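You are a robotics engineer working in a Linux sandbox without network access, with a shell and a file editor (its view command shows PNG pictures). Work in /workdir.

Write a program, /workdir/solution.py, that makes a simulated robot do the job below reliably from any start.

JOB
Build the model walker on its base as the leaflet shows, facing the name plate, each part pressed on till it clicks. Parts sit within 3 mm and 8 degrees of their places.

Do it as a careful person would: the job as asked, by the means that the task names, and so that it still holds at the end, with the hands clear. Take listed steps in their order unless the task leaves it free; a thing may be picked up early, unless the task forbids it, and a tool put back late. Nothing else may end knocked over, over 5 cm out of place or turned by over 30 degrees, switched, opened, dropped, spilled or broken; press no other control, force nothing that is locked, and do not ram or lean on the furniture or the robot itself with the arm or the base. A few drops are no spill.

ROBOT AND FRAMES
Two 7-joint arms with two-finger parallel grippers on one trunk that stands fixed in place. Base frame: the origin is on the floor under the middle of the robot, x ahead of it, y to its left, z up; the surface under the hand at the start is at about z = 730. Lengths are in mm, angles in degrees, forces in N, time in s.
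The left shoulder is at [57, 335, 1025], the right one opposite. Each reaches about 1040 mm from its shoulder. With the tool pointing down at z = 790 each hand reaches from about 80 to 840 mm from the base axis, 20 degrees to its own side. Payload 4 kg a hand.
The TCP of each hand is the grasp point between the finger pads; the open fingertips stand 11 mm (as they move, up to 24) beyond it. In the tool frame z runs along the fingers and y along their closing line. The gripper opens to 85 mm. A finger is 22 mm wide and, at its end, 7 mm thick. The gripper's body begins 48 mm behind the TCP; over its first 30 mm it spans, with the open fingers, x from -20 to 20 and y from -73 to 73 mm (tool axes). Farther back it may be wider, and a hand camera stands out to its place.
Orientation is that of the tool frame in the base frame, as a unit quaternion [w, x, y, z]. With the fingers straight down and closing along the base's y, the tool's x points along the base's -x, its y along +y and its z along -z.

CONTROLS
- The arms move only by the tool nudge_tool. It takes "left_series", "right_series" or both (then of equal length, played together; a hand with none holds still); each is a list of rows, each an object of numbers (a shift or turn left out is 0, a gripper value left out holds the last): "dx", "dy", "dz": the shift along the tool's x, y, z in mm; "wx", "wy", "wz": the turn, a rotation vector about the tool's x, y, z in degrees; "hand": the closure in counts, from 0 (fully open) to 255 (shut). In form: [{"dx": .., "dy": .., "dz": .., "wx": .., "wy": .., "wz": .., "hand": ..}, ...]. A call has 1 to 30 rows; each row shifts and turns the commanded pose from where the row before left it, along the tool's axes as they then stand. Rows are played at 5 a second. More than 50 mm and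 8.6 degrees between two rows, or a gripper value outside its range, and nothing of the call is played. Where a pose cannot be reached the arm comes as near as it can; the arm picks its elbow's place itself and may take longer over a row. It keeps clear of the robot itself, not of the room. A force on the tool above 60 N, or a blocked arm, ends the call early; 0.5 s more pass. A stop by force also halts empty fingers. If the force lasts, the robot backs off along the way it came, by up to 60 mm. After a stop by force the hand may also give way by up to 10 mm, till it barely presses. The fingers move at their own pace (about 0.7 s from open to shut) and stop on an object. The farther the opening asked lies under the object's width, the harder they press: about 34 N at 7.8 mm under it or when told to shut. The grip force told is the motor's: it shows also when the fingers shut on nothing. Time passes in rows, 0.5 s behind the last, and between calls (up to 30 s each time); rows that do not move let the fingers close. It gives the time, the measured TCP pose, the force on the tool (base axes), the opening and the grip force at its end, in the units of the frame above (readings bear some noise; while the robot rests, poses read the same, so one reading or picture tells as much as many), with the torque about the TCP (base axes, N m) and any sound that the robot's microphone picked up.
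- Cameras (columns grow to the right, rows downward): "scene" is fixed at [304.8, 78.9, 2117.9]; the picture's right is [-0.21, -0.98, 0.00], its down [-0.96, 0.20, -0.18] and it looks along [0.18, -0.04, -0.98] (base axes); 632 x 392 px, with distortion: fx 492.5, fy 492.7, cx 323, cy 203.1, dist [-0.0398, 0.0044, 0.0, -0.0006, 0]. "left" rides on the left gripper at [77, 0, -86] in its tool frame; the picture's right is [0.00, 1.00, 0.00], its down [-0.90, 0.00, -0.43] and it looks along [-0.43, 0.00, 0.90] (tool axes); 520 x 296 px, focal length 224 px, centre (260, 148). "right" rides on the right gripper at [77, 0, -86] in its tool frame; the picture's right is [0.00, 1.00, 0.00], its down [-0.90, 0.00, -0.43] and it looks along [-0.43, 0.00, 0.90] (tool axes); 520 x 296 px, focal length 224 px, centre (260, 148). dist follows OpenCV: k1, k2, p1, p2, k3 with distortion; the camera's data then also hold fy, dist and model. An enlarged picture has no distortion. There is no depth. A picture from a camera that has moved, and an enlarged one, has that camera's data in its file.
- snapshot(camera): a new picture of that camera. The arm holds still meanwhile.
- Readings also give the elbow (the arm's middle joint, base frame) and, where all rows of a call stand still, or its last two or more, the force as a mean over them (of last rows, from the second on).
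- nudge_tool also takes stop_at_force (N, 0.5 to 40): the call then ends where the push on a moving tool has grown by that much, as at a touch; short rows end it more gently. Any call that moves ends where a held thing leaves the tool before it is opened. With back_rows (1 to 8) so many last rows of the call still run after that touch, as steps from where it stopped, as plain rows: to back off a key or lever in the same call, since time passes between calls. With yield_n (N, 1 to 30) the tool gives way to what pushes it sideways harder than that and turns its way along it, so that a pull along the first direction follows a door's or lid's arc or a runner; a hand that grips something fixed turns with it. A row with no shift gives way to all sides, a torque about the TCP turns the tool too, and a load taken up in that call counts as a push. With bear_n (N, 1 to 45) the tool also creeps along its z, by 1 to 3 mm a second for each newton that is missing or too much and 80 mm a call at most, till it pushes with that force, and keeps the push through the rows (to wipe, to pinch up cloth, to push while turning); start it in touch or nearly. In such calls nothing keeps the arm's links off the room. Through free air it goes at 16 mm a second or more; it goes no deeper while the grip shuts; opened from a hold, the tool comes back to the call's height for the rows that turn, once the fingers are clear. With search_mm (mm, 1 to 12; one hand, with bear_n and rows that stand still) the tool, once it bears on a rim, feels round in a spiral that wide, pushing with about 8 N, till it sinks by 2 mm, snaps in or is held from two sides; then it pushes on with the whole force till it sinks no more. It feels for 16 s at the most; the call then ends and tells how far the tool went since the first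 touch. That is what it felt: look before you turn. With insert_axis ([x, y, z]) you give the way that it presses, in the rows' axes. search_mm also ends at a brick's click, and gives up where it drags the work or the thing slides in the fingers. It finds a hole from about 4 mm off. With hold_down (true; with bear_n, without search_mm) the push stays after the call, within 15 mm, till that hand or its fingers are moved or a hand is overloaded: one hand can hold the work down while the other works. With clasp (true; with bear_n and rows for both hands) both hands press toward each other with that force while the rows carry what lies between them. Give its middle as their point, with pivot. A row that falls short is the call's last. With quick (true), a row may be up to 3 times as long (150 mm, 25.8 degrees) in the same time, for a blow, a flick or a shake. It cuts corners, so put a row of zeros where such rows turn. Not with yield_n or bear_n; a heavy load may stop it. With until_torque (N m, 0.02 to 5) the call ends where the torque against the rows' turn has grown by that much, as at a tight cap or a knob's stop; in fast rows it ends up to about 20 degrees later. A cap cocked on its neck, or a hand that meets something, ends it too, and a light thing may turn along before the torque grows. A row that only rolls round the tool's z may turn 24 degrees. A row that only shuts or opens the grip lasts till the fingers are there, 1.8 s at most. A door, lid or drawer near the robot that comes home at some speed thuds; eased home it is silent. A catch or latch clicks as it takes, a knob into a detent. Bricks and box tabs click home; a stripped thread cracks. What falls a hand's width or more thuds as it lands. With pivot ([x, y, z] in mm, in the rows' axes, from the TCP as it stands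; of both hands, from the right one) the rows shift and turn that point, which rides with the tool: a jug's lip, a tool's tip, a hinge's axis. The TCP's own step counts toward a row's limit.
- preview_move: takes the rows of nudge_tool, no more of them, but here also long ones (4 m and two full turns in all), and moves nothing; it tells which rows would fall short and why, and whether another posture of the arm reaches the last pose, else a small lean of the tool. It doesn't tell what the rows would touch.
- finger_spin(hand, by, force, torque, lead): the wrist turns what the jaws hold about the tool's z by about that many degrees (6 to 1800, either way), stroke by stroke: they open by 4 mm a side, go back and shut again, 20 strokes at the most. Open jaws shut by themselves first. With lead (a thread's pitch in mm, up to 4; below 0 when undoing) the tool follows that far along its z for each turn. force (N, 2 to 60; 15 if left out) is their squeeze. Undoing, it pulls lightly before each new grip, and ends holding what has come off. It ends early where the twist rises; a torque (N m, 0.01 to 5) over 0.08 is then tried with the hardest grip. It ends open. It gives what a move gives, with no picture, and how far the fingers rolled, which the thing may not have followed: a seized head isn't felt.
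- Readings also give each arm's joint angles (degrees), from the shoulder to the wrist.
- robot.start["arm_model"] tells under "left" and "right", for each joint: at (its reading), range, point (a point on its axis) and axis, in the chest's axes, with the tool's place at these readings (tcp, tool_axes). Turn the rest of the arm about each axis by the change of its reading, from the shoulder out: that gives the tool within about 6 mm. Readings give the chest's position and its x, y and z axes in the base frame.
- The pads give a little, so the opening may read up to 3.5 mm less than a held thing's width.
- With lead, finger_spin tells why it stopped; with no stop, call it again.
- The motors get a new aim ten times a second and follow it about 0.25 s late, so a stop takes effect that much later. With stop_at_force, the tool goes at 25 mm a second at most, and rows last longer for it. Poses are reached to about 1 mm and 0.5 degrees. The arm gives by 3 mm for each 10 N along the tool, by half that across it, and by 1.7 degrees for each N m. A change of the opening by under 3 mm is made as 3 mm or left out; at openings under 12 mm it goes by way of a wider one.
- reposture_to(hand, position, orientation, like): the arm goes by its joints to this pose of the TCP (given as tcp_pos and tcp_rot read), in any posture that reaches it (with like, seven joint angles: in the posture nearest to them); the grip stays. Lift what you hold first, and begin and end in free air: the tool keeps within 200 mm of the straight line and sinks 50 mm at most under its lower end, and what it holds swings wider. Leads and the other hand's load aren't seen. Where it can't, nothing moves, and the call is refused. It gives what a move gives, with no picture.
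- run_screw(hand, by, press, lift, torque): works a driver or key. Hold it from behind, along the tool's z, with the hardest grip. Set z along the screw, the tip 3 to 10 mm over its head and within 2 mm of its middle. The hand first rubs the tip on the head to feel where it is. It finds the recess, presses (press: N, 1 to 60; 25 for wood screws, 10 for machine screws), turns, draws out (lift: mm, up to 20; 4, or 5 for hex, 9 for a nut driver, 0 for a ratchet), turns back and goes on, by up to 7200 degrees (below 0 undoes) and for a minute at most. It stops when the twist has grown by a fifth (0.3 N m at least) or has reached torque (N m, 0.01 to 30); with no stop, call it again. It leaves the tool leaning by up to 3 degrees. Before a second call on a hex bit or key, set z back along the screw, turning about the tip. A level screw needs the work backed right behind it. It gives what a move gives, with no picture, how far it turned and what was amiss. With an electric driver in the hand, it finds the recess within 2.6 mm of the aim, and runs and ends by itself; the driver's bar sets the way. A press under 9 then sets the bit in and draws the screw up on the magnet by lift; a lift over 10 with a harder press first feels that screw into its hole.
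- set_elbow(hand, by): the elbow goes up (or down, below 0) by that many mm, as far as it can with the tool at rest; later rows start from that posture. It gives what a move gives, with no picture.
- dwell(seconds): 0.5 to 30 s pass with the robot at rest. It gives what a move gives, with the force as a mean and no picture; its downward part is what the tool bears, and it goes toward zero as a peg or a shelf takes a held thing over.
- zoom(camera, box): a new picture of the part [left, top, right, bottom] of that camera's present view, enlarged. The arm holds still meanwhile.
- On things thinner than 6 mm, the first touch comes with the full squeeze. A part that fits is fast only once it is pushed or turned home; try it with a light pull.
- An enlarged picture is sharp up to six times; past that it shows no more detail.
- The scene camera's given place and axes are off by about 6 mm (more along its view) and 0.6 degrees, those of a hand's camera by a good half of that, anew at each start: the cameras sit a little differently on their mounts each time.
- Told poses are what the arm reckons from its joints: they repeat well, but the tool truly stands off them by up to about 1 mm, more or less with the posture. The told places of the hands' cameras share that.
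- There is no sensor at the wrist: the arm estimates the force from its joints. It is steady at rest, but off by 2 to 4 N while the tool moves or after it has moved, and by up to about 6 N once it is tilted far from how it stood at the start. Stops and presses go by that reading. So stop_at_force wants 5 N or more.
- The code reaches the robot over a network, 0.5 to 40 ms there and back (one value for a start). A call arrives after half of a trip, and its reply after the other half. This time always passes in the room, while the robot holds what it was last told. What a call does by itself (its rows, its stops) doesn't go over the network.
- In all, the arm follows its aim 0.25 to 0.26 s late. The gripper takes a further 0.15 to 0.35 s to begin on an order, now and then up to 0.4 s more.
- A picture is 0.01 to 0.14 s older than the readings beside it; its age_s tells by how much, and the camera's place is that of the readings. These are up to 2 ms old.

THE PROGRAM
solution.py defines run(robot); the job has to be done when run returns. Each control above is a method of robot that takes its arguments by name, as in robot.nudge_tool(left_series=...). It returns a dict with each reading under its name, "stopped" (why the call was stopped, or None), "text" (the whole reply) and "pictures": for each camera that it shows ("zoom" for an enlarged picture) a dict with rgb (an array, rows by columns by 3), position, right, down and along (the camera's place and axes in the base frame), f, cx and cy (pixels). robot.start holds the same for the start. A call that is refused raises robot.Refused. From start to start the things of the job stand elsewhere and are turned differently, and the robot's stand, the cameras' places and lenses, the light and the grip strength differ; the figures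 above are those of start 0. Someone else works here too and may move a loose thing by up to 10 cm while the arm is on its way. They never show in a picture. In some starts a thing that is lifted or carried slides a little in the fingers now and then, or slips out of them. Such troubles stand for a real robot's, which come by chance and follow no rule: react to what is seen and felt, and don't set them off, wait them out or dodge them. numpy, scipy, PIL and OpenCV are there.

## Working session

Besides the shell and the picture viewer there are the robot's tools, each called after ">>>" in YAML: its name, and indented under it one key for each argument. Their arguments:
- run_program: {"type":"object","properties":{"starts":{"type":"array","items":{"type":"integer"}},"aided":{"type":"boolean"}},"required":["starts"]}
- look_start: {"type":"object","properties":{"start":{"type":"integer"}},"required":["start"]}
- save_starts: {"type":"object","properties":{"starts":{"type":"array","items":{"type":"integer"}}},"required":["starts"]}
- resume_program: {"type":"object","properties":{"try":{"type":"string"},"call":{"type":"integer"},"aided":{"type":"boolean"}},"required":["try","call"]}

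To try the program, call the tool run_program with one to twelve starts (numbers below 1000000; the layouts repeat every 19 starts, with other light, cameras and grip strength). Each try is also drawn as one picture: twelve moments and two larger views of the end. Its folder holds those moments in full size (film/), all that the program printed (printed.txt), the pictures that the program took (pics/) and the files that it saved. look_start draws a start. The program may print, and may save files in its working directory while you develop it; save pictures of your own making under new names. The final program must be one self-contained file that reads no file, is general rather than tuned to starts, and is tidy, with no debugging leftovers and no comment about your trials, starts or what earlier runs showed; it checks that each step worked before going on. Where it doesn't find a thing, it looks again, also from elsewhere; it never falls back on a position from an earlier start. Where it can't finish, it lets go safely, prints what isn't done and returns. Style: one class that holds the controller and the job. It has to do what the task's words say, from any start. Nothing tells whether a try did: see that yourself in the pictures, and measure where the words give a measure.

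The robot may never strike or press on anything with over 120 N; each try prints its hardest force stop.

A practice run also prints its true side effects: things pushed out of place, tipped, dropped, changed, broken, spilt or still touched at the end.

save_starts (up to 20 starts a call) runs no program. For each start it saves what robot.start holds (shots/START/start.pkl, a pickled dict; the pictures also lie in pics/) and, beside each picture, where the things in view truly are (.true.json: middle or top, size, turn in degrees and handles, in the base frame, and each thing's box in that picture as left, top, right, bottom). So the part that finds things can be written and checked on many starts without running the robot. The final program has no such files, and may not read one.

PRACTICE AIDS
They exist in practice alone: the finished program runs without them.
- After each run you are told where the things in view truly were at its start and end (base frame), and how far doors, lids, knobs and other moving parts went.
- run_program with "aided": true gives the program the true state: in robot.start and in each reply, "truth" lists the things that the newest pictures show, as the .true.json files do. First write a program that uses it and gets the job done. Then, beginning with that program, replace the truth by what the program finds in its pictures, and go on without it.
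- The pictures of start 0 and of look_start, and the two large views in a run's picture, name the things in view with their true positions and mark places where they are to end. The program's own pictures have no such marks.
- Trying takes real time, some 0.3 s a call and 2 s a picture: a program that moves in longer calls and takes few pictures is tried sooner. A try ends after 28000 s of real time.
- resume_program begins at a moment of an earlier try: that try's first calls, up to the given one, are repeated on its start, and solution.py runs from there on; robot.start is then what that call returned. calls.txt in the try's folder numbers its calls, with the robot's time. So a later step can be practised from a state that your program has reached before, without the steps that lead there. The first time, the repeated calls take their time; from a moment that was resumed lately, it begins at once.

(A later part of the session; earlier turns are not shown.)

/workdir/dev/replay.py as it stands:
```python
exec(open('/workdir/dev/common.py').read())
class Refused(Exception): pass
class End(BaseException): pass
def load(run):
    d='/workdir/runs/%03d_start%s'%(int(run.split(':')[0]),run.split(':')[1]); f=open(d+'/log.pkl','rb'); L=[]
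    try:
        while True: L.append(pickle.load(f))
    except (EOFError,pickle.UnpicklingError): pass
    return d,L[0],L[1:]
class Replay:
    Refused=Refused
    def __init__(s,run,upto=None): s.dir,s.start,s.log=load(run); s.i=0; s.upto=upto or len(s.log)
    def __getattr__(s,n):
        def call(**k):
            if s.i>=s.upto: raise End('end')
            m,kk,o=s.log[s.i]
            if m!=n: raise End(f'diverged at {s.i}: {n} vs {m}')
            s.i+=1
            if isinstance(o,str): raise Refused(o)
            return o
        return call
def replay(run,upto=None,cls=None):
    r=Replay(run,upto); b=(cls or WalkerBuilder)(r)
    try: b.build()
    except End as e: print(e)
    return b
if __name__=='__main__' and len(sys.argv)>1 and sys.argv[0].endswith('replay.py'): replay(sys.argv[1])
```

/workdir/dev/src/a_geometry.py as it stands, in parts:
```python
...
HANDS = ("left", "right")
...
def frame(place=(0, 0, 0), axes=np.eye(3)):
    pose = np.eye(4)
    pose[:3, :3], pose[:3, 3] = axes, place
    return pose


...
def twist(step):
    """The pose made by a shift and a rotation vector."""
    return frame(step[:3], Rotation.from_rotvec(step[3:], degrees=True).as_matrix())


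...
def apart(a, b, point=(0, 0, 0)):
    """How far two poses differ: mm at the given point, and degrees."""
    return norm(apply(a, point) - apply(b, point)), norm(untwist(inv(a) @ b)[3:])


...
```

```bash
cd /workdir/dev; cat > drift.py <<'E'
exec(open('/workdir/dev/replay.py').read())
d,st,L=load(sys.argv[1])
def tool(o,h):
    w,*x=o[h+'_tcp_rot']; return frame(o[h+'_tcp_pos'],Rotation.from_quat([*x,w]).as_matrix())
aim={h:tool(st,h) for h in HANDS}; out=''
for i,(n,k,o) in enumerate(L):
    if isinstance(o,str): continue
    if n=='reposture_to':
        w,*x=k['orientation']; aim[k['hand']]=frame(k['position'],Rotation.from_quat([*x,w]).as_matrix()); out+='\nREPOSTURE '
    if n=='nudge_tool':
        h='left' if 'left_series' in k else 'right'
        for r in k[h+'_series']: aim[h]=aim[h]@twist(np.array([r.get(a,0) for a in ('dx','dy','dz','wx','wy','wz')],float))
        if o['stopped']: aim[h]=tool(o,h)
        e=(tool(o,h)-aim[h])[:3,3]; a=apart(tool(o,h),aim[h])[1]
        if int(sys.argv[2])<=i<int(sys.argv[3]): out+=f"[{len(k[h+'_series'])}] {e[0]:.1f},{e[1]:.1f},{e[2]:.1f}/{a:.1f} "
print(out)
E
python3 drift.py 16:6 30 335
```

```text
REPOSTURE 
REPOSTURE 
REPOSTURE 
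REPOSTURE [1] 0.3,-0.3,0.1/0.3 
REPOSTURE [22] -0.2,-0.1,-0.4/0.2 [12] 0.1,-0.4,0.3/0.3 [12] -0.6,-0.6,-0.0/0.1 [12] 0.2,0.2,0.3/0.1 [7] -1.4,0.6,-0.6/0.2 
REPOSTURE [19] 0.9,-0.0,-0.9/0.1 [1] 0.3,0.4,-0.2/0.2 [1] -0.1,-0.3,-0.1/0.2 [4] -0.2,0.0,0.0/0.3 [1] 0.0,-0.1,0.1/0.3 [17] 0.1,-0.3,-0.1/0.3 [2] 0.1,0.1,-0.2/0.2 [3] -0.0,0.3,0.3/0.2 [1] 0.1,0.4,0.4/0.2 [2] -0.4,-0.0,0.7/0.3 [7] 0.3,-0.2,1.2/0.1 [1] 0.3,-0.0,0.1/0.0 [1] 0.0,-0.5,0.2/0.1 [5] -0.3,0.6,-0.4/0.3 [1] -0.1,-0.2,0.8/0.2 [1] -0.4,0.5,0.6/0.2 [1] -0.4,0.5,0.7/0.3 [8] 0.0,-0.1,0.9/0.2 [1] 0.3,-0.5,-0.1/0.3 [1] 0.5,-0.0,-0.1/0.3 [1] 0.3,-0.2,0.2/0.4 [1] 0.1,0.8,-0.1/0.4 [1] 0.2,0.3,0.6/0.4 [1] 0.2,0.1,0.1/0.2 [1] 0.0,0.2,1.3/0.4 [1] 0.2,0.3,2.2/0.4 [1] -0.1,0.1,3.6/0.4 [1] 0.0,0.1,5.2/0.4 [1] 0.2,0.0,7.0/0.4 [1] 0.3,0.0,7.7/0.4 [1] 0.8,0.4,8.9/0.5 [1] 1.2,0.9,10.8/0.4 [1] 1.7,1.2,12.3/0.4 [1] 1.7,0.9,10.8/0.3 [2] 0.0,0.1,-0.5/0.2 [1] 0.6,0.3,1.2/0.0 [3] 0.2,0.1,1.1/0.0 [23] 0.4,-0.3,0.2/0.5 [1] 0.4,-0.2,0.4/0.5 [1] 0.1,-0.4,0.6/0.3 [4] 0.4,-0.0,0.7/0.3 [1] 0.4,0.7,1.1/0.3 [1] 0.8,0.3,0.6/0.3 [1] 0.4,0.2,0.6/0.3 [26] 0.3,0.9,1.2/0.5 [1] -0.5,0.8,0.9/0.2 [1] -0.0,0.6,0.7/0.2 [1] 0.6,1.0,0.8/0.2 [1] -0.2,0.6,0.7/0.3 [1] -0.3,0.7,0.6/0.3 [1] -0.5,0.9,0.9/0.2 [1] -0.5,0.4,1.5/0.4 [1] -0.5,0.6,2.8/0.4 [1] -0.6,0.5,4.3/0.4 [1] -0.6,0.4,5.8/0.4 [1] -0.6,0.4,6.8/0.5 [1] -0.7,0.5,8.1/0.5 [1] -0.7,0.5,9.6/0.6 [1] -0.9,0.8,8.0/0.7 [2] -0.2,0.3,0.3/0.3 [1] -0.2,0.4,0.5/0.3 [2] -0.7,0.8,1.1/0.3 [7] -0.8,0.3,1.1/0.4 
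REPOSTURE [20] -0.5,-0.4,-0.5/0.3 [1] -0.5,-0.3,-0.5/0.2 [1] -0.2,-0.1,0.2/0.4 [6] 0.2,-0.2,0.6/0.3 [1] 0.1,0.2,0.3/0.0 [19] -0.3,-0.1,0.1/0.4 [2] 0.1,-0.2,0.7/0.2 [1] -0.6,-0.2,0.8/0.2 [1] -0.2,-0.1,0.6/0.4 [1] -0.4,0.3,0.3/0.4 [1] -0.1,-0.8,-0.0/0.4 [1] -0.2,-1.1,1.9/0.2 [1] -0.3,-0.8,3.8/0.2 [1] 0.1,-1.5,6.0/0.3 [1] -1.1,-1.4,6.0/0.3 [1] -0.3,-2.4,5.9/0.3 [1] 0.3,-1.5,5.6/0.3 [1] 0.7,-0.9,5.7/0.5 [1] 0.1,-0.6,5.6/0.4 [1] -1.1,-0.8,5.6/0.3 [1] -2.3,-2.0,5.5/0.3 [1] -1.0,-2.6,5.6/0.4 [1] 0.7,-3.3,5.6/0.7 [1] 1.6,-2.3,5.2/0.6 [1] 0.5,-0.5,4.1/0.5 [1] 0.3,-0.4,4.0/0.5 [1] 0.9,-1.1,5.6/0.5 [1] 1.3,-0.6,6.3/0.6 [1] 1.0,-0.6,7.8/0.7 [1] 1.3,-0.6,9.2/0.7 [1] 1.2,-0.6,10.7/0.9 [1] 1.1,-0.0,8.7/0.7 [2] -0.5,0.1,-0.3/0.2 [1] -0.5,-0.1,0.8/0.2 [3] -0.6,-0.7,0.2/0.2 [11] -0.4,-0.3,0.4/0.3 [1] -0.3,-0.2,0.3/0.3 [1] -0.4,-0.7,0.8/0.2 [7] -0.8,0.1,1.2/0.2 [1] -0.4,-0.5,0.5/0.2 [1] -0.4,-0.6,1.2/0.3 [12] -1.0,-0.2,2.0/0.4 [1] -1.0,-0.2,1.0/0.3 [1] -1.3,-0.1,0.5/0.3 [1] -1.2,0.2,1.0/0.5 [1] -1.1,0.5,1.2/0.4 [1] -1.1,-0.5,0.6/0.4 [1] -1.1,-0.4,1.4/0.4 [1] -1.1,-0.4,2.2/0.5 [1] -0.9,-0.3,3.3/0.4 [1] -0.8,-0.4,4.5/0.4 [1] -0.7,-0.4,6.2/0.4 [1] -0.5,-0.7,7.0/0.4 [1] -0.5,-0.7,8.7/0.4 [1] -0.4,-0.6,10.1/0.4 [1] -0.7,-0.7,8.1/0.4 [2] -1.0,0.3,-0.2/0.2 [1] -0.9,-0.3,1.4/0.2 [3] -1.5,-0.5,1.6/0.1 [25] -0.4,-0.3,1.7/0.2 [1] -0.3,-0.2,1.7/0.2 [1] -0.9,-0.1,1.1/0.1 [5] -0.5,-0.3,1.6/0.3 [1] -0.8,-0.7,1.7/0.3 [1] -0.8,-0.7,1.6/0.3 [19] -0.2,-0.9,1.2/0.3 [2] 0.0,-1.0,1.4/0.2 [3] 0.2,-0.7,1.9/0.2 [1] 0.3,-0.7,2.4/0.2 [1] 0.4,-0.8,3.1/0.4 [1] 0.4,-0.6,2.0/0.4 [3] -0.0,-1.4,1.9/0.3 [7] 0.3,-0.3,1.7/0.2 [1] 0.2,-0.3,1.6/0.2 [1] 0.3,-1.0,1.7/0.1 [5] 0.9,-0.5,1.5/0.2 [1] -0.3,-0.2,2.0/0.2 [1] 0.3,-0.8,1.7/0.2 [1] 0.3,-0.8,1.8/0.2 [15] -0.2,-0.4,1.1/0.3 [1] -0.4,0.2,1.4/0.2 [3] -0.7,0.1,1.1/0.2 [1] -0.7,0.3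,1.9/0.4 [1] -0.1,-0.4,1.4/0.4 [1] -0.1,0.5,1.6/0.4 [1] -0.0,0.4,2.2/0.4 [1] 0.1,-0.1,2.6/0.5 [1] -0.5,0.1,3.6/0.6 [1] -0.2,0.3,4.9/0.5 [1] 0.3,0.7,6.4/0.5 [1] 0.3,0.5,7.3/0.7 [1] 0.3,0.7,8.5/0.6 [1] 0.9,0.7,9.9/0.8 [1] 0.6,0.8,8.4/0.6 [2] -0.9,-0.3,0.8/0.1 [1] -0.8,-0.5,2.2/0.3 [3] -0.7,-0.2,2.1/0.3 [7] -1.7,-0.4,1.9/0.2 [1] -1.6,0.1,1.9/0.1 [1] -1.0,0.1,1.6/0.3 [6] -1.2,0.3,2.2/0.3 [1] -0.7,-0.3,1.6/0.3 [1] -0.9,0.1,1.7/0.3 [15] -0.3,-0.6,1.2/0.2 [2] 0.1,-0.5,1.4/0.2 [3] -0.0,-0.5,1.7/0.2 [1] 0.1,-0.9,2.1/0.2 [1] 0.1,-0.6,2.3/0.4 [1] -0.4,-0.4,1.5/0.2 [3] -0.5,-0.7,1.4/0.2 [25] -0.5,-0.2,1.2/0.3 [1] -0.6,-0.2,1.2/0.1 [1] -0.4,-0.7,2.0/0.2 [5] -0.3,-0.7,1.8/0.2 [1] -0.9,-0.4,2.0/0.2 [1] -0.4,-0.0,2.4/0.2 [1] -0.3,-0.1,2.0/0.2 [8] -0.1,-0.8,1.8/0.4 [2] -0.5,-0.8,1.7/0.1 [3] -0.2,0.0,1.5/0.2 [1] 0.0,-0.4,1.6/0.2 [1] -0.0,-0.3,1.7/0.2 [1] -0.3,-0.6,1.4/0.2 [1] -0.1,-0.7,2.1/0.2 [1] -0.3,-1.0,2.9/0.2 [1] -0.3,-0.9,3.6/0.2 [1] -0.5,-0.9,5.4/0.1 [1] -0.5,-1.1,6.4/0.0 [1] -0.2,-1.3,7.9/0.0 [1] -0.6,-1.4,9.0/0.1 [1] -0.4,-1.4,10.1/0.3 [1] -0.2,-1.8,8.4/0.3 [2] -0.1,0.5,2.2/0.3 [1] -0.2,-0.3,1.7/0.0 [3] -0.5,-0.0,2.1/0.1 [15] -0.3,0.3,1.5/0.4 [1] -0.4,0.4,1.8/0.3 [1] -0.4,-0.7,2.0/0.1 [5] 0.4,0.2,2.2/0.1 [1] -0.6,-0.3,1.3/0.1 [1] -0.4,0.1,1.3/0.1 [1] -0.3,0.2,1.8/0.1 [13] 0.1,0.2,1.8/0.1 [1] -0.4,0.4,1.7/0.2 [1] -0.2,-0.0,1.7/0.2 [1] -0.1,-0.1,1.6/0.1 [1] -0.3,0.1,1.4/0.1 [1] -0.4,-0.1,1.1/0.1 [1] -0.0,0.1,1.7/0.2 [1] 0.2,-0.1,2.1/0.1 [1] -0.0,-0.2,3.2/0.2 [1] 0.2,-0.6,4.3/0.3 [1] -0.0,-0.2,5.6/0.3 [1] 0.4,0.1,6.3/0.3 [1] 0.4,0.3,7.7/0.5 [1] 0.2,0.1,8.9/0.5 [1] 0.2,0.0,10.4/0.5 [1] -0.1,0.4,8.9/0.2 [2] -0.4,0.6,-0.3/0.5 [1] -0.3,0.4,1.7/0.2 [3] -0.4,1.1,2.1/0.2 [5] -1.0,0.2,2.1/0.3 
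REPOSTURE 
```

```bash
cd /workdir/dev && ls && wc -l src/*.py && cat src/a_geometry.py src/b_vision.py
```

```text
cad.py
cadstate.pkl
calls.py
common.py
drift.py
e1.py
e2.py
e3.py
e4.py
e5.py
e6.py
e7.py
evol.py
fitcad.py
kin0.py
lib0.py
mk.sh
mont.py
o.png
p1.txt
p2.txt
pdbg.py
plantest.py
probe_peck.py
probe_pop.py
rec.py
replay.py
src
src_v1
t1.py
t2.py
vis0.py
  270 src/a_geometry.py
  261 src/b_vision.py
  168 src/c_motion.py
  469 src/d_job.py
  305 src/e_exec.py
 1473 total
"""Build the model walker on its base: legs, hip, torso, arms and head, each pressed on till it clicks.

The parts are known by their shapes. They are found in the pictures by their outlines and then measured
by fitting their edges. A planner picks hand and grip, and sets a part down in between where no single
grip suits both the way it lies and its seat. Poses are 4 x 4 matrices, in mm; angles are in degrees.
"""
from types import SimpleNamespace as Record

import cv2
import numpy as np
from numpy.linalg import inv, norm
from scipy.spatial import ConvexHull
from scipy.spatial.transform import Rotation

TABLE = 730.0
HANDS = ("left", "right")


# ---------------------------------------------------------------- poses

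def unit(v):
    return v / (norm(v, axis=-1, keepdims=True) + 1e-12)


def dot(a, b):
    return (a * b).sum(-1)


def frame(place=(0, 0, 0), axes=np.eye(3)):
    pose = np.eye(4)
    pose[:3, :3], pose[:3, 3] = axes, place
    return pose


def shift(x=0.0, y=0.0, z=0.0):
    return frame((x, y, z))


def turn(axis, angle):
    return frame(axes=Rotation.from_euler(axis, angle, degrees=True).as_matrix())


def twist(step):
    """The pose made by a shift and a rotation vector."""
    return frame(step[:3], Rotation.from_rotvec(step[3:], degrees=True).as_matrix())


def untwist(pose):
    return np.r_[pose[:3, 3], Rotation.from_matrix(pose[:3, :3]).as_rotvec(degrees=True)]


def swing(a, b):
    """The least rotation that takes direction a to direction b."""
    return frame(axes=Rotation.align_vectors([b], [a])[0].as_matrix())


def apply(pose, points):
    return np.asarray(points) @ np.swapaxes(pose[..., :3, :3], -1, -2) + (
        pose[..., None, :3, 3] if pose.ndim > 2 else pose[:3, 3])


def apart(a, b, point=(0, 0, 0)):
    """How far two poses differ: mm at the given point, and degrees."""
    return norm(apply(a, point) - apply(b, point)), norm(untwist(inv(a) @ b)[3:])


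def line(a, b, stride=30.0, swerve=8.0):
    """Poses in even steps from a (left out) to b."""
    step = untwist(inv(a) @ b)
    count = int(max(norm(step[:3]) / stride, norm(step[3:]) / swerve)) + 1
    return [a @ twist(step * (i + 1) / count) for i in range(count)]


# ---------------------------------------------------------------- shapes

BACKGROUND, TAN, ORANGE, TEAL, DARK, SOIL, YELLOW, BLACK, HOLLOW, FINGER = range(10)
RGB = np.array([[82, 82, 82], [190, 158, 100], [190, 85, 36], [25, 110, 135], [55, 55, 55], [172, 128, 80],
                [160, 135, 30], [25, 25, 25], [70, 55, 30], [40, 40, 40]], float)


def solid(colour, rings, bevel=0.0):
    """A convex body whose corners lie on rings of equal length."""
    count, size = np.shape(rings)[:2]
    corners = np.array(rings, float).reshape(-1, 3)
    faces = [[r * size + i, r * size + (i + 1) % size, (r + 1) * size + (i + 1) % size, (r + 1) * size + i]
             for r in range(count - 1) for i in range(size)]
    faces += [list(range(size)), list(range((count - 1) * size, count * size))]
    middle = corners.mean(0)
    centres = np.array([corners[f].mean(0) for f in faces])
    normals = unit(np.array([np.cross(corners[f[len(f) // 2]] - corners[f[0]],
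                                      corners[f[-(len(f) // 4)]] - corners[f[len(f) // 4]]) for f in faces]))
    normals *= np.sign(dot(centres - middle, normals))[:, None]
    sides = {}
    for number, face in enumerate(faces):
        for ends in zip(face, face[1:] + face[:1]):
            sides.setdefault(tuple(sorted(ends)), []).append(number)
    return Record(colour=colour, corners=corners, faces=faces, normals=normals, offsets=dot(normals, centres),
                  edges=np.array([[*ends, *pair] for ends, pair in sides.items()]), bevel=bevel, trim=False,
                  middle=middle, radius=norm(corners - middle, axis=1).max())


def loft(colour, *levels, bevel=0.0):
    """A body through level rectangles, each given as z, middle x, middle y, width and depth."""
    return solid(colour, [[[x + a * w / 2, y + b * d / 2, z] for a, b in ((-1, -1), (1, -1), (1, 1), (-1, 1))]
                          for z, x, y, w, d in levels], bevel)


def box(colour, xs, ys, zs, bevel=1.0):
    return loft(colour, *[(z, np.mean(xs), np.mean(ys), np.ptp(xs), np.ptp(ys)) for z in zs], bevel=bevel)


def drum(colour, axis, centre, *levels, sides=12):
    """A round body along axis 0, 1 or 2; each level is a place on that axis and a radius."""
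    angles = np.arange(sides) * 2 * np.pi / sides
    return solid(colour, [np.roll(np.c_[centre[0] + r * np.cos(angles), centre[1] + r * np.sin(angles),
                                        np.full(sides, at)], axis + 1, 1) for at, r in levels])


def peg(x, y, z, width=8.0, height=9.0):
    return loft(DARK, (z, x, y, width, width), (z + height - 2, x, y, width, width),
                (z + height, x, y, width - 2.3, width - 2.3))


def trim(body):
    """Mark a body as ornament: it is seen, but bears nothing."""
    body.trim = True
    return body


def socket(x, width):
    return trim(box(HOLLOW, (x - width / 2, x + width / 2), (-width / 2, width / 2), (-0.03, 0.7), 0))


def skin_of(bodies, pitch=1.0):
    """Points all over the outside of the bodies, and their colours."""
    points, colours = [], []
    for body in bodies:
        for face, normal in zip(body.faces, body.normals):
            ring = body.corners[face]
            first = unit(ring[1] - ring[0])
            axes = np.array([first, np.cross(normal, first)])
            flat = (ring - ring[0]) @ axes.T
            ticks = [np.linspace(low, high, int((high - low) / pitch) + 2)
                     for low, high in zip(flat.min(0), flat.max(0))]
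            grid = ring[0] + np.stack(np.meshgrid(*ticks), -1).reshape(-1, 2) @ axes
            grid = grid[(grid @ body.normals.T - body.offsets).max(1) < 0.3]
            points.append(grid)
            colours.append(np.full(len(grid), body.colour))
    points, colours = np.vstack(points), np.concatenate(colours)
    outside = np.all([(points @ b.normals.T - b.offsets).max(1) > -0.02 - 0.3 * (colours == b.colour)
                      for b in bodies], 0)
    return points[outside], colours[outside]


def edges_of(bodies, pitch=1.7):
    """Samples along all edges: the axis of the rounding, its way, both faces' normals and its radius."""
    rows = []
    for body in bodies:
        for a, b, left, right in body.edges:
            start, span = body.corners[a], body.corners[b] - body.corners[a]
            one, two = body.normals[left], body.normals[right]
            count = max(1, int((norm(span) - 2 * body.bevel) / pitch))
            core = start + np.outer(np.arange(1, count + 1) / (count + 1), span)
            core -= body.bevel * (one + two) / (1 + one @ two)
            rows.append(np.c_[core, np.tile(np.r_[unit(span), one, two, body.bevel], (count, 1))])
    return np.vstack(rows)


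def rests_of(corners, centre):
    """The ways a shape lies stably on a level top at z = 0, with its centre over the origin."""
    found = []
    for up in -ConvexHull(corners).equations[:, :3]:
        pose = swing(up, (0, 0, 1)) @ frame(-centre)
        points = apply(pose, corners)
        low = points[:, 2].min()
        foot = cv2.convexHull(points[points[:, 2] < low + 0.4, :2].astype(np.float32))
        found.append((cv2.pointPolygonTest(foot, (0, 0), True), shift(z=-low) @ pose))
    rests = []
    for margin, pose in sorted(found, key=lambda item: -item[0]):
        if margin > 0.5 and all(pose[2, :3] @ other[2, :3] < 0.985 for other in rests):
            rests.append(pose)
    return rests


def part(bodies, seat=(0, 0, 0), parents=(), pinches=(), laid=(0, 0, 1), hover=(0, 0, 16), peg_height=9.0, most=28.0):
    """A part of the kit, with its origin at the mouth of its socket and the walker's axes.

    seat: its origin on the finished walker; parents: the parts it is pressed onto; pinches: pairs of
    faces to hold it by, as axis, middle and width; laid: the side that is up when it is laid out;
    hover: where it waits, from its seat, before it is pressed on; most: the hardest push that the
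    joints under it bear.
    """
    firm = [body for body in bodies if not body.trim]
    corners = np.vstack([body.corners for body in firm])
    centre = np.average([body.middle for body in firm], 0, [ConvexHull(body.corners).volume for body in firm])
    rests = sorted(rests_of(corners, centre), key=lambda rest: -rest[2, :3] @ laid)
    skin, colours = skin_of(bodies)
    return Record(bodies=bodies, corners=corners, centre=centre, rests=rests, skin=skin, colours=colours,
                  shell=skin_of(firm)[0], edges=edges_of(bodies), radius=norm(corners - centre, axis=1).max(),
                  seat=shift(*seat), parents=parents, pinches=pinches, hover=shift(*hover), peg_height=peg_height,
                  most=most, crown=corners[corners[:, 2] > corners[:, 2].max() - 0.5].mean(0))


def leg(seat, knee, top, *extra):
    bodies = [box(TAN, (-11.9, 11.9), (-12, 19.2), (0, 13)),
              solid(DARK, [[[-w, y, 0], [w, y, 0], [w, y, h], [-w, y, h]]
                           for w, y, h in ((11.9, -12, 13), (11.7, -22.8, 3.9))]),
              loft(TAN, (13, 0, 2.1, 13, 14), (38.1, 0, knee, 15.9, 19), bevel=0.2),
              loft(TAN, (38.1, 0, knee, 12.7, 14.1), (60.1, 0, top, 16, 17.6), bevel=0.2),
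              box(DARK, (-8.5, 8.5), (top - 9, top + 9), (60.1, 70.2)), peg(0, top, 70.2),
              trim(drum(DARK, 0, (2, 16), (-7.6, 4.5), (7.6, 4.5))),
              trim(drum(DARK, 0, (knee, 38.2), (-8.7, 6), (8.7, 6))), socket(0, 10), *extra]
    return part(bodies, seat, ("base",), [("x", (0, top, 65), 17), ("y", (0, top, 65), 18)], laid=(1, 0, 0))


def arm(side, *tool):
    bodies = [box(ORANGE, (-7.05, 7.05), (-11, 11), (0, 14)),
              box(TAN, (side * 7.6, side * 20.8), (-8.1, 8.1), (-29, 11.8)),
              box(TAN, (side * 7.55, side * 26.55), (-28.1, 12.9), (-44.3, -28.3)),
              trim(drum(DARK, 0, (0, 3.8), (side * 19.6, 5.5), (side * 21.6, 5.5))),
              trim(drum(DARK, 0, (3, -36.4), (side * 25.1, 5.5), (side * 27.1, 5.5))), socket(0, 8), *tool]
    pinches = [("y", (0, 0, 7), 22), ("x", (side * 6.9, 0, 6), 27.9), ("x", (side * 17, -8, -36), 19)]
    return part(bodies, (side * 32, 0, 128), ("torso", "hip"), pinches, laid=(1, 0, 0),
                hover=(side * 12, 0, 15), peg_height=7.0, most=18.0)


def kit():
    """The parts in the leaflet's order. The walker faces -y, where the base has its name plate."""
    return {
        "base": part([drum(BLACK, 2, (0, 0), (0, 62.3), (13, 58), sides=48),
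                      drum(SOIL, 2, (0, 0), (12, 56), (14, 56), sides=48),
                      box(ORANGE, (-20.2, 20.2), (-62.9, -57.9), (1.8, 12), 0.5),
                      peg(-21, -12, 14, 7.8, 8.8), peg(21, 12, 14, 7.8, 8.8)]),
        "bent leg": leg((-21, -12, 14), -8.1, 11.9, box(ORANGE, (-7.1, 7.1), (-20.2, -16.1), (32.1, 45.1))),
        "straight leg": leg((21, 12, 14), -5, -12),
        "hip": part([box(TAN, (-31.1, 31.1), (-12, 12), (0, 16)), box(ORANGE, (-10, 10), (-15.6, -12), (1.2, 15.2)),
                     peg(0, 0, 16, 10), socket(-21, 10), socket(21, 10)],
                    (0, 0, 84), ("bent leg", "straight leg"), [("y", (0, -1.8, 8), 27.6), ("x", (0, 0, 8), 62.2)]),
        "torso": part([box(DARK, (-16.1, 16.1), (-12.7, 12.7), (0, 12.2)),
                       loft(TAN, (12.2, 0, 0, 38.9, 30.3), (20.6, 0, -1.6, 48.2, 35.3), (35.9, 0, -1.6, 48.2, 35.3),
                            (42, 0, 0.8, 42.7, 30.7), bevel=1),
                       box(DARK, (-15, 15), (16, 23.8), (13.9, 38)), peg(0, 0, 42),
                       trim(box(ORANGE, (-20.1, 4.8), (-19.3, -18.3), (21.4, 34.5), 0)),
                       *[box(DARK, (side * 23, side * 38.1), (-8, 8), (18, 28)) for side in (-1, 1)],
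                       *[peg(side * 32, 0, 28, 6, 7) for side in (-1, 1)], socket(0, 12)],
                      (0, 0, 100), ("hip", "bent leg", "straight leg"),
                      [("y", (0, 2.3, 28), 43.1), ("x", (0, 0, 23), 76.2)]),
        "claw arm": arm(-1, *[box(DARK, (x - 2, x + 2), (-42.2, -28.1), (-41.1, -31.4), 0.5) for x in (-23.7, -10.4)]),
        "lamp arm": arm(1, drum(DARK, 1, (-36.3, 17.05), (-36.8, 6.5), (-28.1, 6.1)),
                        trim(drum(YELLOW, 1, (-36.3, 17.05), (-37.1, 6.2), (-36.8, 6.2)))),
        "head": part([box(TAN, (-13, 13), (-13, 13), (0, 13.3)),
                      loft(TAN, (13.3, 0, 0, 26, 26), (21, 0, 1.9, 20.6, 18.7), bevel=1),
                      box(TEAL, (-10.5, 10.5), (-15, -13), (4.4, 11.4), 0.7), socket(0, 10)],
                     (0, 0, 142), ("torso", "claw arm", "lamp arm"), [("x", (0, 0, 7), 26), ("y", (0, -1, 8), 28)]),
    }


def joined(parts):
    """The shape of the given parts on their seats."""
    bodies = []
    for piece in parts:
        place = piece.seat[:3, 3]
        bodies += [Record(**{**vars(body), "corners": body.corners + place, "middle": body.middle + place,
                             "offsets": body.offsets + body.normals @ place}) for body in piece.bodies]
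    whole = {key: np.vstack([apply(piece.seat, getattr(piece, key)) for piece in parts])
             for key in ("corners", "skin", "shell")}
    return Record(bodies=bodies, edges=edges_of(bodies), centre=parts[-1].seat[:3, 3] * (0, 0, 1),
                  colours=np.concatenate([piece.colours for piece in parts]), rests=[np.eye(4)], **whole)


# ---------------------------------------------------------------- seeing

OPPONENT = np.array([[0.117, 0.117, 0.117], [0.7, 0, -0.7], [0.4, -0.8, 0.4]])
TINTS = np.zeros((len(RGB), 4), np.float32)
TINTS[[TAN, YELLOW], 0], TINTS[SOIL, 1], TINTS[ORANGE, 2], TINTS[TEAL, 3] = 1, 1, 1.4, 1.8
SOIL_HUE = 0.495
LIKELY, SURE = 0.95, 1.15
ON_TABLE = np.array([20, 20, 0.7, 0.7, 0.7, 20])
IN_FINGERS = np.array([4, 0.8, 4, 1.2, 10, 1.2])
ANYHOW = np.array([10, 10, 4, 12, 12, 20])


def white_balance(rgb):
    """Gains that make the picture's dull mid-tones grey."""
    pixels = cv2.blur(rgb.astype(np.float32), (3, 3)).reshape(-1, 3)
    gains = np.ones(3)
    for spread in (0.14, 0.07, 0.04):
        share = pixels * gains / ((pixels * gains).sum(1, keepdims=True) + 1)
        dull = (np.ptp(share, axis=1) < spread) & (pixels.mean(1) > 35) & (pixels.max(1) < 240)
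        if dull.sum() > 500:
            grey = np.median(pixels[dull] / pixels[dull].mean(1, keepdims=True), 0)
            gains = 1 / grey
    return gains


def camera_pose(picture):
    u, _, v = np.linalg.svd(np.array([picture["right"], picture["down"], picture["along"]]).T)
    return frame(picture["position"], u @ v)


def hue_of(rgb):
    """From about 0.36 for the parts' tan to 0.68 for their orange."""
    return (rgb[..., 0] - rgb[..., 1]) / np.maximum(rgb[..., 0] - rgb[..., 2], 1)


def develop(picture, camera):
    """A view: the camera's pose and lens, opponent colours for edges, and each pixel's share in the kit's tints."""
    rgb = (cv2.GaussianBlur(picture["rgb"].astype(np.float32), (0, 0), 0.8) * camera.gains).astype(np.float32)
    red, green, blue = np.moveaxis(rgb / (rgb.sum(2, keepdims=True) + 25), 2, 0)
    warm = np.clip((red - blue - 0.055) / 0.06, 0, 1)
    redder, orange = [np.clip((hue_of(rgb) - start) / 0.06, 0, 1) for start in (0.42, 0.55)]
    teal = np.clip((blue - red - 0.03) / 0.07, 0, 1) * (blue > 0.9 * green)
    tints = np.dstack([warm * (1 - redder), warm * (redder - orange), warm * orange, teal]) * TINTS.max(0)
    return Record(pose=camera_pose(picture) @ camera.correction, f=picture["f"], rgb=rgb, tints=tints,
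                  middle=np.array([picture["cx"], picture["cy"]]) - 0.5, size=np.array(rgb.shape[1::-1]),
                  shades=(rgb @ OPPONENT.T).astype(np.float32), hiding=[])


def project(view, points):
    local = apply(inv(view.pose), points)
    return local[..., :2] / np.maximum(local[..., 2:], 1) * view.f + view.middle


def rays_through(view, pixels):
    flat = (pixels - view.middle) / view.f
    return unit(np.concatenate([flat, np.ones(flat.shape[:-1] + (1,))], -1)) @ view.pose[:3, :3].T


def sample(image, pixels):
    return cv2.remap(image, pixels.astype(np.float32), None, cv2.INTER_LINEAR)


def in_picture(view, pixels, border=0):
    return ((pixels >= border) & (pixels <= view.size - 1 - border)).all(-1)


def cast(things, eye, rays, inset=0.0):
    """For each ray the depth, the colour and the number of the first of the things (shape, pose) that it meets."""
    depth, colour, owner = np.full(len(rays), np.inf), np.zeros(len(rays), int), np.full(len(rays), -1)
    for number, (shape, pose) in enumerate(things):
        origin, ways = apply(inv(pose), eye), rays @ pose[:3, :3]
        for body in shape.bodies:
            to = body.middle - origin
            near = np.nonzero(to @ to - (ways @ to) ** 2 < body.radius ** 2)[0]
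            slope = ways[near] @ body.normals.T + 1e-12
            at = (body.offsets - inset - body.normals @ origin) / slope
            enter, leave = np.where(slope < 0, at, -np.inf).max(1), np.where(slope > 0, at, np.inf).min(1)
            hit = (enter < leave) & (enter > 0) & (enter < depth[near])
            depth[near[hit]], colour[near[hit]], owner[near[hit]] = enter[hit], body.colour, number
    return depth, colour, owner


def visible_edges(view, shape, pose, others):
    """The shape's edge samples that the view shows, in the shape's frame, with the colour step due across each."""
    eye = view.pose[:3, 3]
    core, along, one, two, bevel = np.split(shape.edges, [3, 6, 9, 12], 1)
    sight = core - apply(inv(pose), eye)
    front_one, front_two = dot(sight, one) < 0, dot(sight, two) < 0
    across = unit(np.cross(sight, along))
    across *= np.sign(dot(across, one + two))[:, None]
    rim = front_one ^ front_two
    points = core + bevel * np.where(rim[:, None], across, unit(one + two))
    keep = rim | (front_one & front_two & (dot(one, two) < 0.9))
    keep &= in_picture(view, project(view, apply(pose, points)), 5) & (abs(dot(unit(sight), along)) < 0.97)
    points, across, along = points[keep], across[keep], along[keep]
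    things = [(shape, pose), *others, *view.hiding]
    sight = apply(pose, points) - eye
    keep = cast(things, eye, unit(sight), 0.3)[0] > norm(sight, axis=1) - 0.5
    points, across, along = points[keep], across[keep], along[keep]
    inner, outer = [cast(things, eye, unit(apply(pose, points + side * across) - eye))[1] for side in (-0.8, 0.8)]
    keep = (inner != FINGER) & (outer != FINGER)
    step = (RGB[outer] - RGB[inner])[keep] @ OPPONENT.T
    coloured = norm(step[:, 1:], axis=1) > 20
    return Record(points=points[keep], across=across[keep], along=along[keep], step=unit(step), coloured=coloured,
                  worth=np.where(coloured, 1, np.where(inner == outer, 0.3, 0.5)[keep]))


def match_edges(view, edges, pose, reach):
    """For each edge sample: its place, its cross direction, how far across it the picture's edge lies, and a weight."""
    points, across, along = apply(pose, edges.points), edges.across @ pose[:3, :3].T, edges.along @ pose[:3, :3].T
    pixel = apply(inv(view.pose), points)[:, 2].mean() / view.f
    half = int(max(2, reach / pixel))
    ticks = np.arange(-half - 2, half + 3) * pixel
    probes = points[:, None] + across[:, None] * ticks[:, None]
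    profile = np.mean([sample(view.shades, project(view, probes + side * along[:, None]))
                       for side in (-0.6, 0, 0.6)], 0)
    slope = (profile[:, 2:] - profile[:, :-2]) / 2
    answer = np.where(edges.coloured[:, None], dot(slope, edges.step[:, None]), 2 * abs(slope[..., 0]))
    before, here, after = answer[:, :-2], answer[:, 1:-1], answer[:, 2:]
    peaks = np.where((here >= after) & (here > before), here, 0) * np.exp(-(ticks[2:-2] / (half * pixel)) ** 2)
    best = np.arange(len(points)), peaks.argmax(1)
    bend = np.minimum(before[best] - 2 * here[best] + after[best], -1e-6)
    offset = ticks[2:-2][best[1]] + pixel * np.clip((before[best] - after[best]) / (2 * bend), -0.5, 0.5)
    strength = np.clip((here[best] - 0.7) / np.where(edges.coloured, 3.5, 2.5), 0, 1) * (peaks[best] > 0)
    return points, across, offset, edges.worth * strength


def lever(axes, points, across):
    """How far a small twist about the given axes moves the points along their cross directions."""
    across = across @ axes[:3, :3]
    return np.c_[across, np.radians(np.cross(apply(inv(axes), points), across))]


def fit(views, shape, pose, spread, axes=np.eye(4), others=(), reaches=(4, 2, 1), mount=None):
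    """Refine a pose by the edges in the views; return it with the share of edges that then agree.

    spread is how far the given pose may be off, along and about the given axes. With mount, how far
    the camera's place on the hand may be off, that place is refined too and written into the views.
    """
    axes = frame(apply(pose, shape.centre), axes[:3, :3])
    first, cameras, total, agree = pose, [view.pose for view in views], np.zeros(12), 0.0
    prior = 1 / np.r_[spread, np.full(6, 1e-4) if mount is None else mount] ** 2
    for reach in reaches:
        seen = [visible_edges(view, shape, pose, others) for view in views]
        if min(len(edges.points) for edges in seen) < 12:
            return pose, 0.0
        for _ in range(3):
            matrix, vector, shares = np.diag(prior), -prior * total, []
            for view, edges in zip(views, seen):
                points, across, offset, weight = match_edges(view, edges, pose, reach)
                shares.append((weight * np.exp(-(offset / 0.6) ** 2)).sum() / edges.worth.sum())
                weight = weight / (1 + (offset / (0.3 * reach)) ** 2) / (0.4 * reach) ** 2
                rows = np.c_[lever(axes, points, across), -lever(view.pose, points, across)]
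                matrix, vector = matrix + rows.T @ (rows * weight[:, None]), vector + rows.T @ (weight * offset)
            total = total + np.linalg.solve(matrix, vector)
            pose, agree = axes @ twist(total[:6]) @ inv(axes) @ first, min(shares)
            if mount is not None:
                for view, camera in zip(views, cameras):
                    view.pose = camera @ twist(total[6:])
    return pose, agree


def overlap(view, shape, pose, others=()):
    """How well the colours in and closely round the shape agree with the view, from 0 to 1."""
    outline = project(view, apply(pose, shape.corners))
    low, high = outline.min(0), outline.max(0)
    rim = 0.06 * (high - low).max()
    pixels = np.stack(np.meshgrid(*np.linspace(low - rim, high + rim, 72).T), -1)
    rays = rays_through(view, pixels).reshape(-1, 3)
    _, colour, owner = cast([(shape, pose), *others, *view.hiding], view.pose[:3, 3], rays)
    own = (owner == 0).reshape(72, 72)
    near = cv2.dilate(own.astype(np.uint8), np.ones((7, 7))).ravel() > 0
    counted = near & (colour != FINGER) & (colour != HOLLOW) & in_picture(view, pixels).ravel()
    counted &= (owner <= 0) | ~TINTS[colour].any(1)
    due, seen = TINTS[colour[counted]], sample(view.tints, pixels).reshape(-1, 4)[counted]
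    return 2 * (due * seen).sum() / ((due ** 2).sum() + (seen ** 2).sum() + 30)


def without(view, things):
    """The view with the tints of known things blanked, but for the base's soil."""
    mask = np.zeros(view.size[::-1], np.uint8)
    for shape, pose in things:
        for body in shape.bodies:
            if body.colour != SOIL and TINTS[body.colour].any():
                grown = body.middle + (body.corners - body.middle) * (1 + 2.5 / body.radius)
                outline = np.clip(project(view, apply(pose, grown)), -3000, 3000).astype(np.int32)
                cv2.fillConvexPoly(mask, cv2.convexHull(outline), 1)
    return Record(**{**vars(view), "tints": view.tints * (mask == 0)[..., None]})


def level_grid(low, count, level, cell):
    xs, ys = np.meshgrid(low[0] + cell * np.arange(count[0]), low[1] + cell * np.arange(count[1]))
    return np.dstack([xs, ys, np.full_like(xs, level)])


def from_above(views, grid):
    """The views' tints on a level grid."""
    total, count = 0, 1e-6
    for view in views:
        pixels = project(view, grid)
        shown = in_picture(view, pixels)[..., None]
        total, count = total + sample(view.tints, pixels) * shown, count + shown
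    return (total / count).astype(np.float32)


def blobs(views, low, high, tints, cell=2.0):
    """Middle and area of each patch of the given tints between two corners of the table."""
    grid = level_grid(low, (np.subtract(high, low) / cell).astype(int), TABLE + 15, cell)
    mask = (from_above(views, grid) @ tints > 0.5).astype(np.uint8)
    _, _, stats, middles = cv2.connectedComponentsWithStats(cv2.morphologyEx(mask, cv2.MORPH_CLOSE, np.ones((5, 5))))
    return [(low + cell * middle, area * cell ** 2)
            for middle, area in zip(middles[1:], stats[1:, cv2.CC_STAT_AREA]) if area * cell ** 2 > 200]


def leaflet_foot(views, things):
    """Where the leaflet stands behind the things, by the lower edge of its pictures: y span, x midway, and slope."""
    points = np.vstack([apply(pose, shape.corners)[:, :2] for shape, pose in things])
    grid = level_grid((points.min(0) + points.max(0)) / 2 + (120, -230), (130, 230), TABLE, 2.0)
    printed = from_above(views, grid) @ (1, 1, 1, 0) > 0.3
    for shape, pose in things:
        outline = project(views[0], apply(pose, shape.corners)).astype(np.float32)
        middle, radius = cv2.minEnclosingCircle(outline)
        printed &= norm(project(views[0], grid) - middle, axis=2) > 1.25 * radius
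    xs, ys = grid[cv2.morphologyEx(printed.astype(np.uint8), cv2.MORPH_OPEN, np.ones((3, 3))) > 0][:, :2].T
    if len(xs) < 500:
        return None
    span = np.array([ys.min(), ys.max()])
    x, slope = max((np.percentile(xs - slope * (ys - span.mean()), 0.3), slope) for slope in np.arange(-0.2, 0.2, 0.01))
    return Record(span=span, x=x - 20, slope=slope)


def search(views, shape, rests, spot, radius, floor=TABLE, cell=1.5):
    """Poses of a shape near a spot whose outline suits views from one place: (score, pose), the best first."""
    eye, level, found = views[0].pose[:3, 3], floor + apply(rests[0], shape.centre)[2], []
    pad = int(radius / cell)
    for rest in rests:
        order = np.argsort(apply(rest, shape.skin)[:, 2])
        poses = np.array([shift(*spot, floor) @ turn("z", yaw) @ rest for yaw in range(0, 360, 10)])
        sight = apply(poses, shape.skin[order]) - eye
        if sight[..., 2].max() > -15:
            continue
        flat = eye[:2] + sight[..., :2] * (level - eye[2]) / sight[..., 2:]
        low = flat.min((0, 1)) - 6 * cell
        cells = np.rint((flat - low) / cell).astype(int)
        count = cells.max((0, 1)) + 7
        image = from_above(views, level_grid(low - pad * cell, count + 2 * pad, level, cell))
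        energy, scores = (image ** 2) @ TINTS[shape.colours].any(0).astype(np.float32), []
        for pose, (columns, rows) in zip(poses, np.swapaxes(cells, 1, 2)):
            colours = np.zeros(count[::-1], np.uint8)
            colours[rows, columns] = shape.colours[order]
            colours = np.where(colours, colours, cv2.morphologyEx(colours, cv2.MORPH_CLOSE, np.ones((3, 3))))
            due = cv2.GaussianBlur(TINTS[colours], (0, 0), 0.6)
            near = cv2.dilate((colours > 0).astype(np.float32), np.ones((11, 11)))
            score = 2 * cv2.matchTemplate(image, due, cv2.TM_CCORR) / (
                (due ** 2).sum() + cv2.matchTemplate(energy, near, cv2.TM_CCORR))
            _, best, _, place = cv2.minMaxLoc(score)
            scores.append((best, shift(*(np.array(place) - pad) * cell) @ pose))
        found += [scores[i - 1] for i in range(len(scores)) if scores[i - 2][0] <= scores[i - 1][0] >= scores[i][0]]
    return sorted(found, key=lambda item: -item[0])
```

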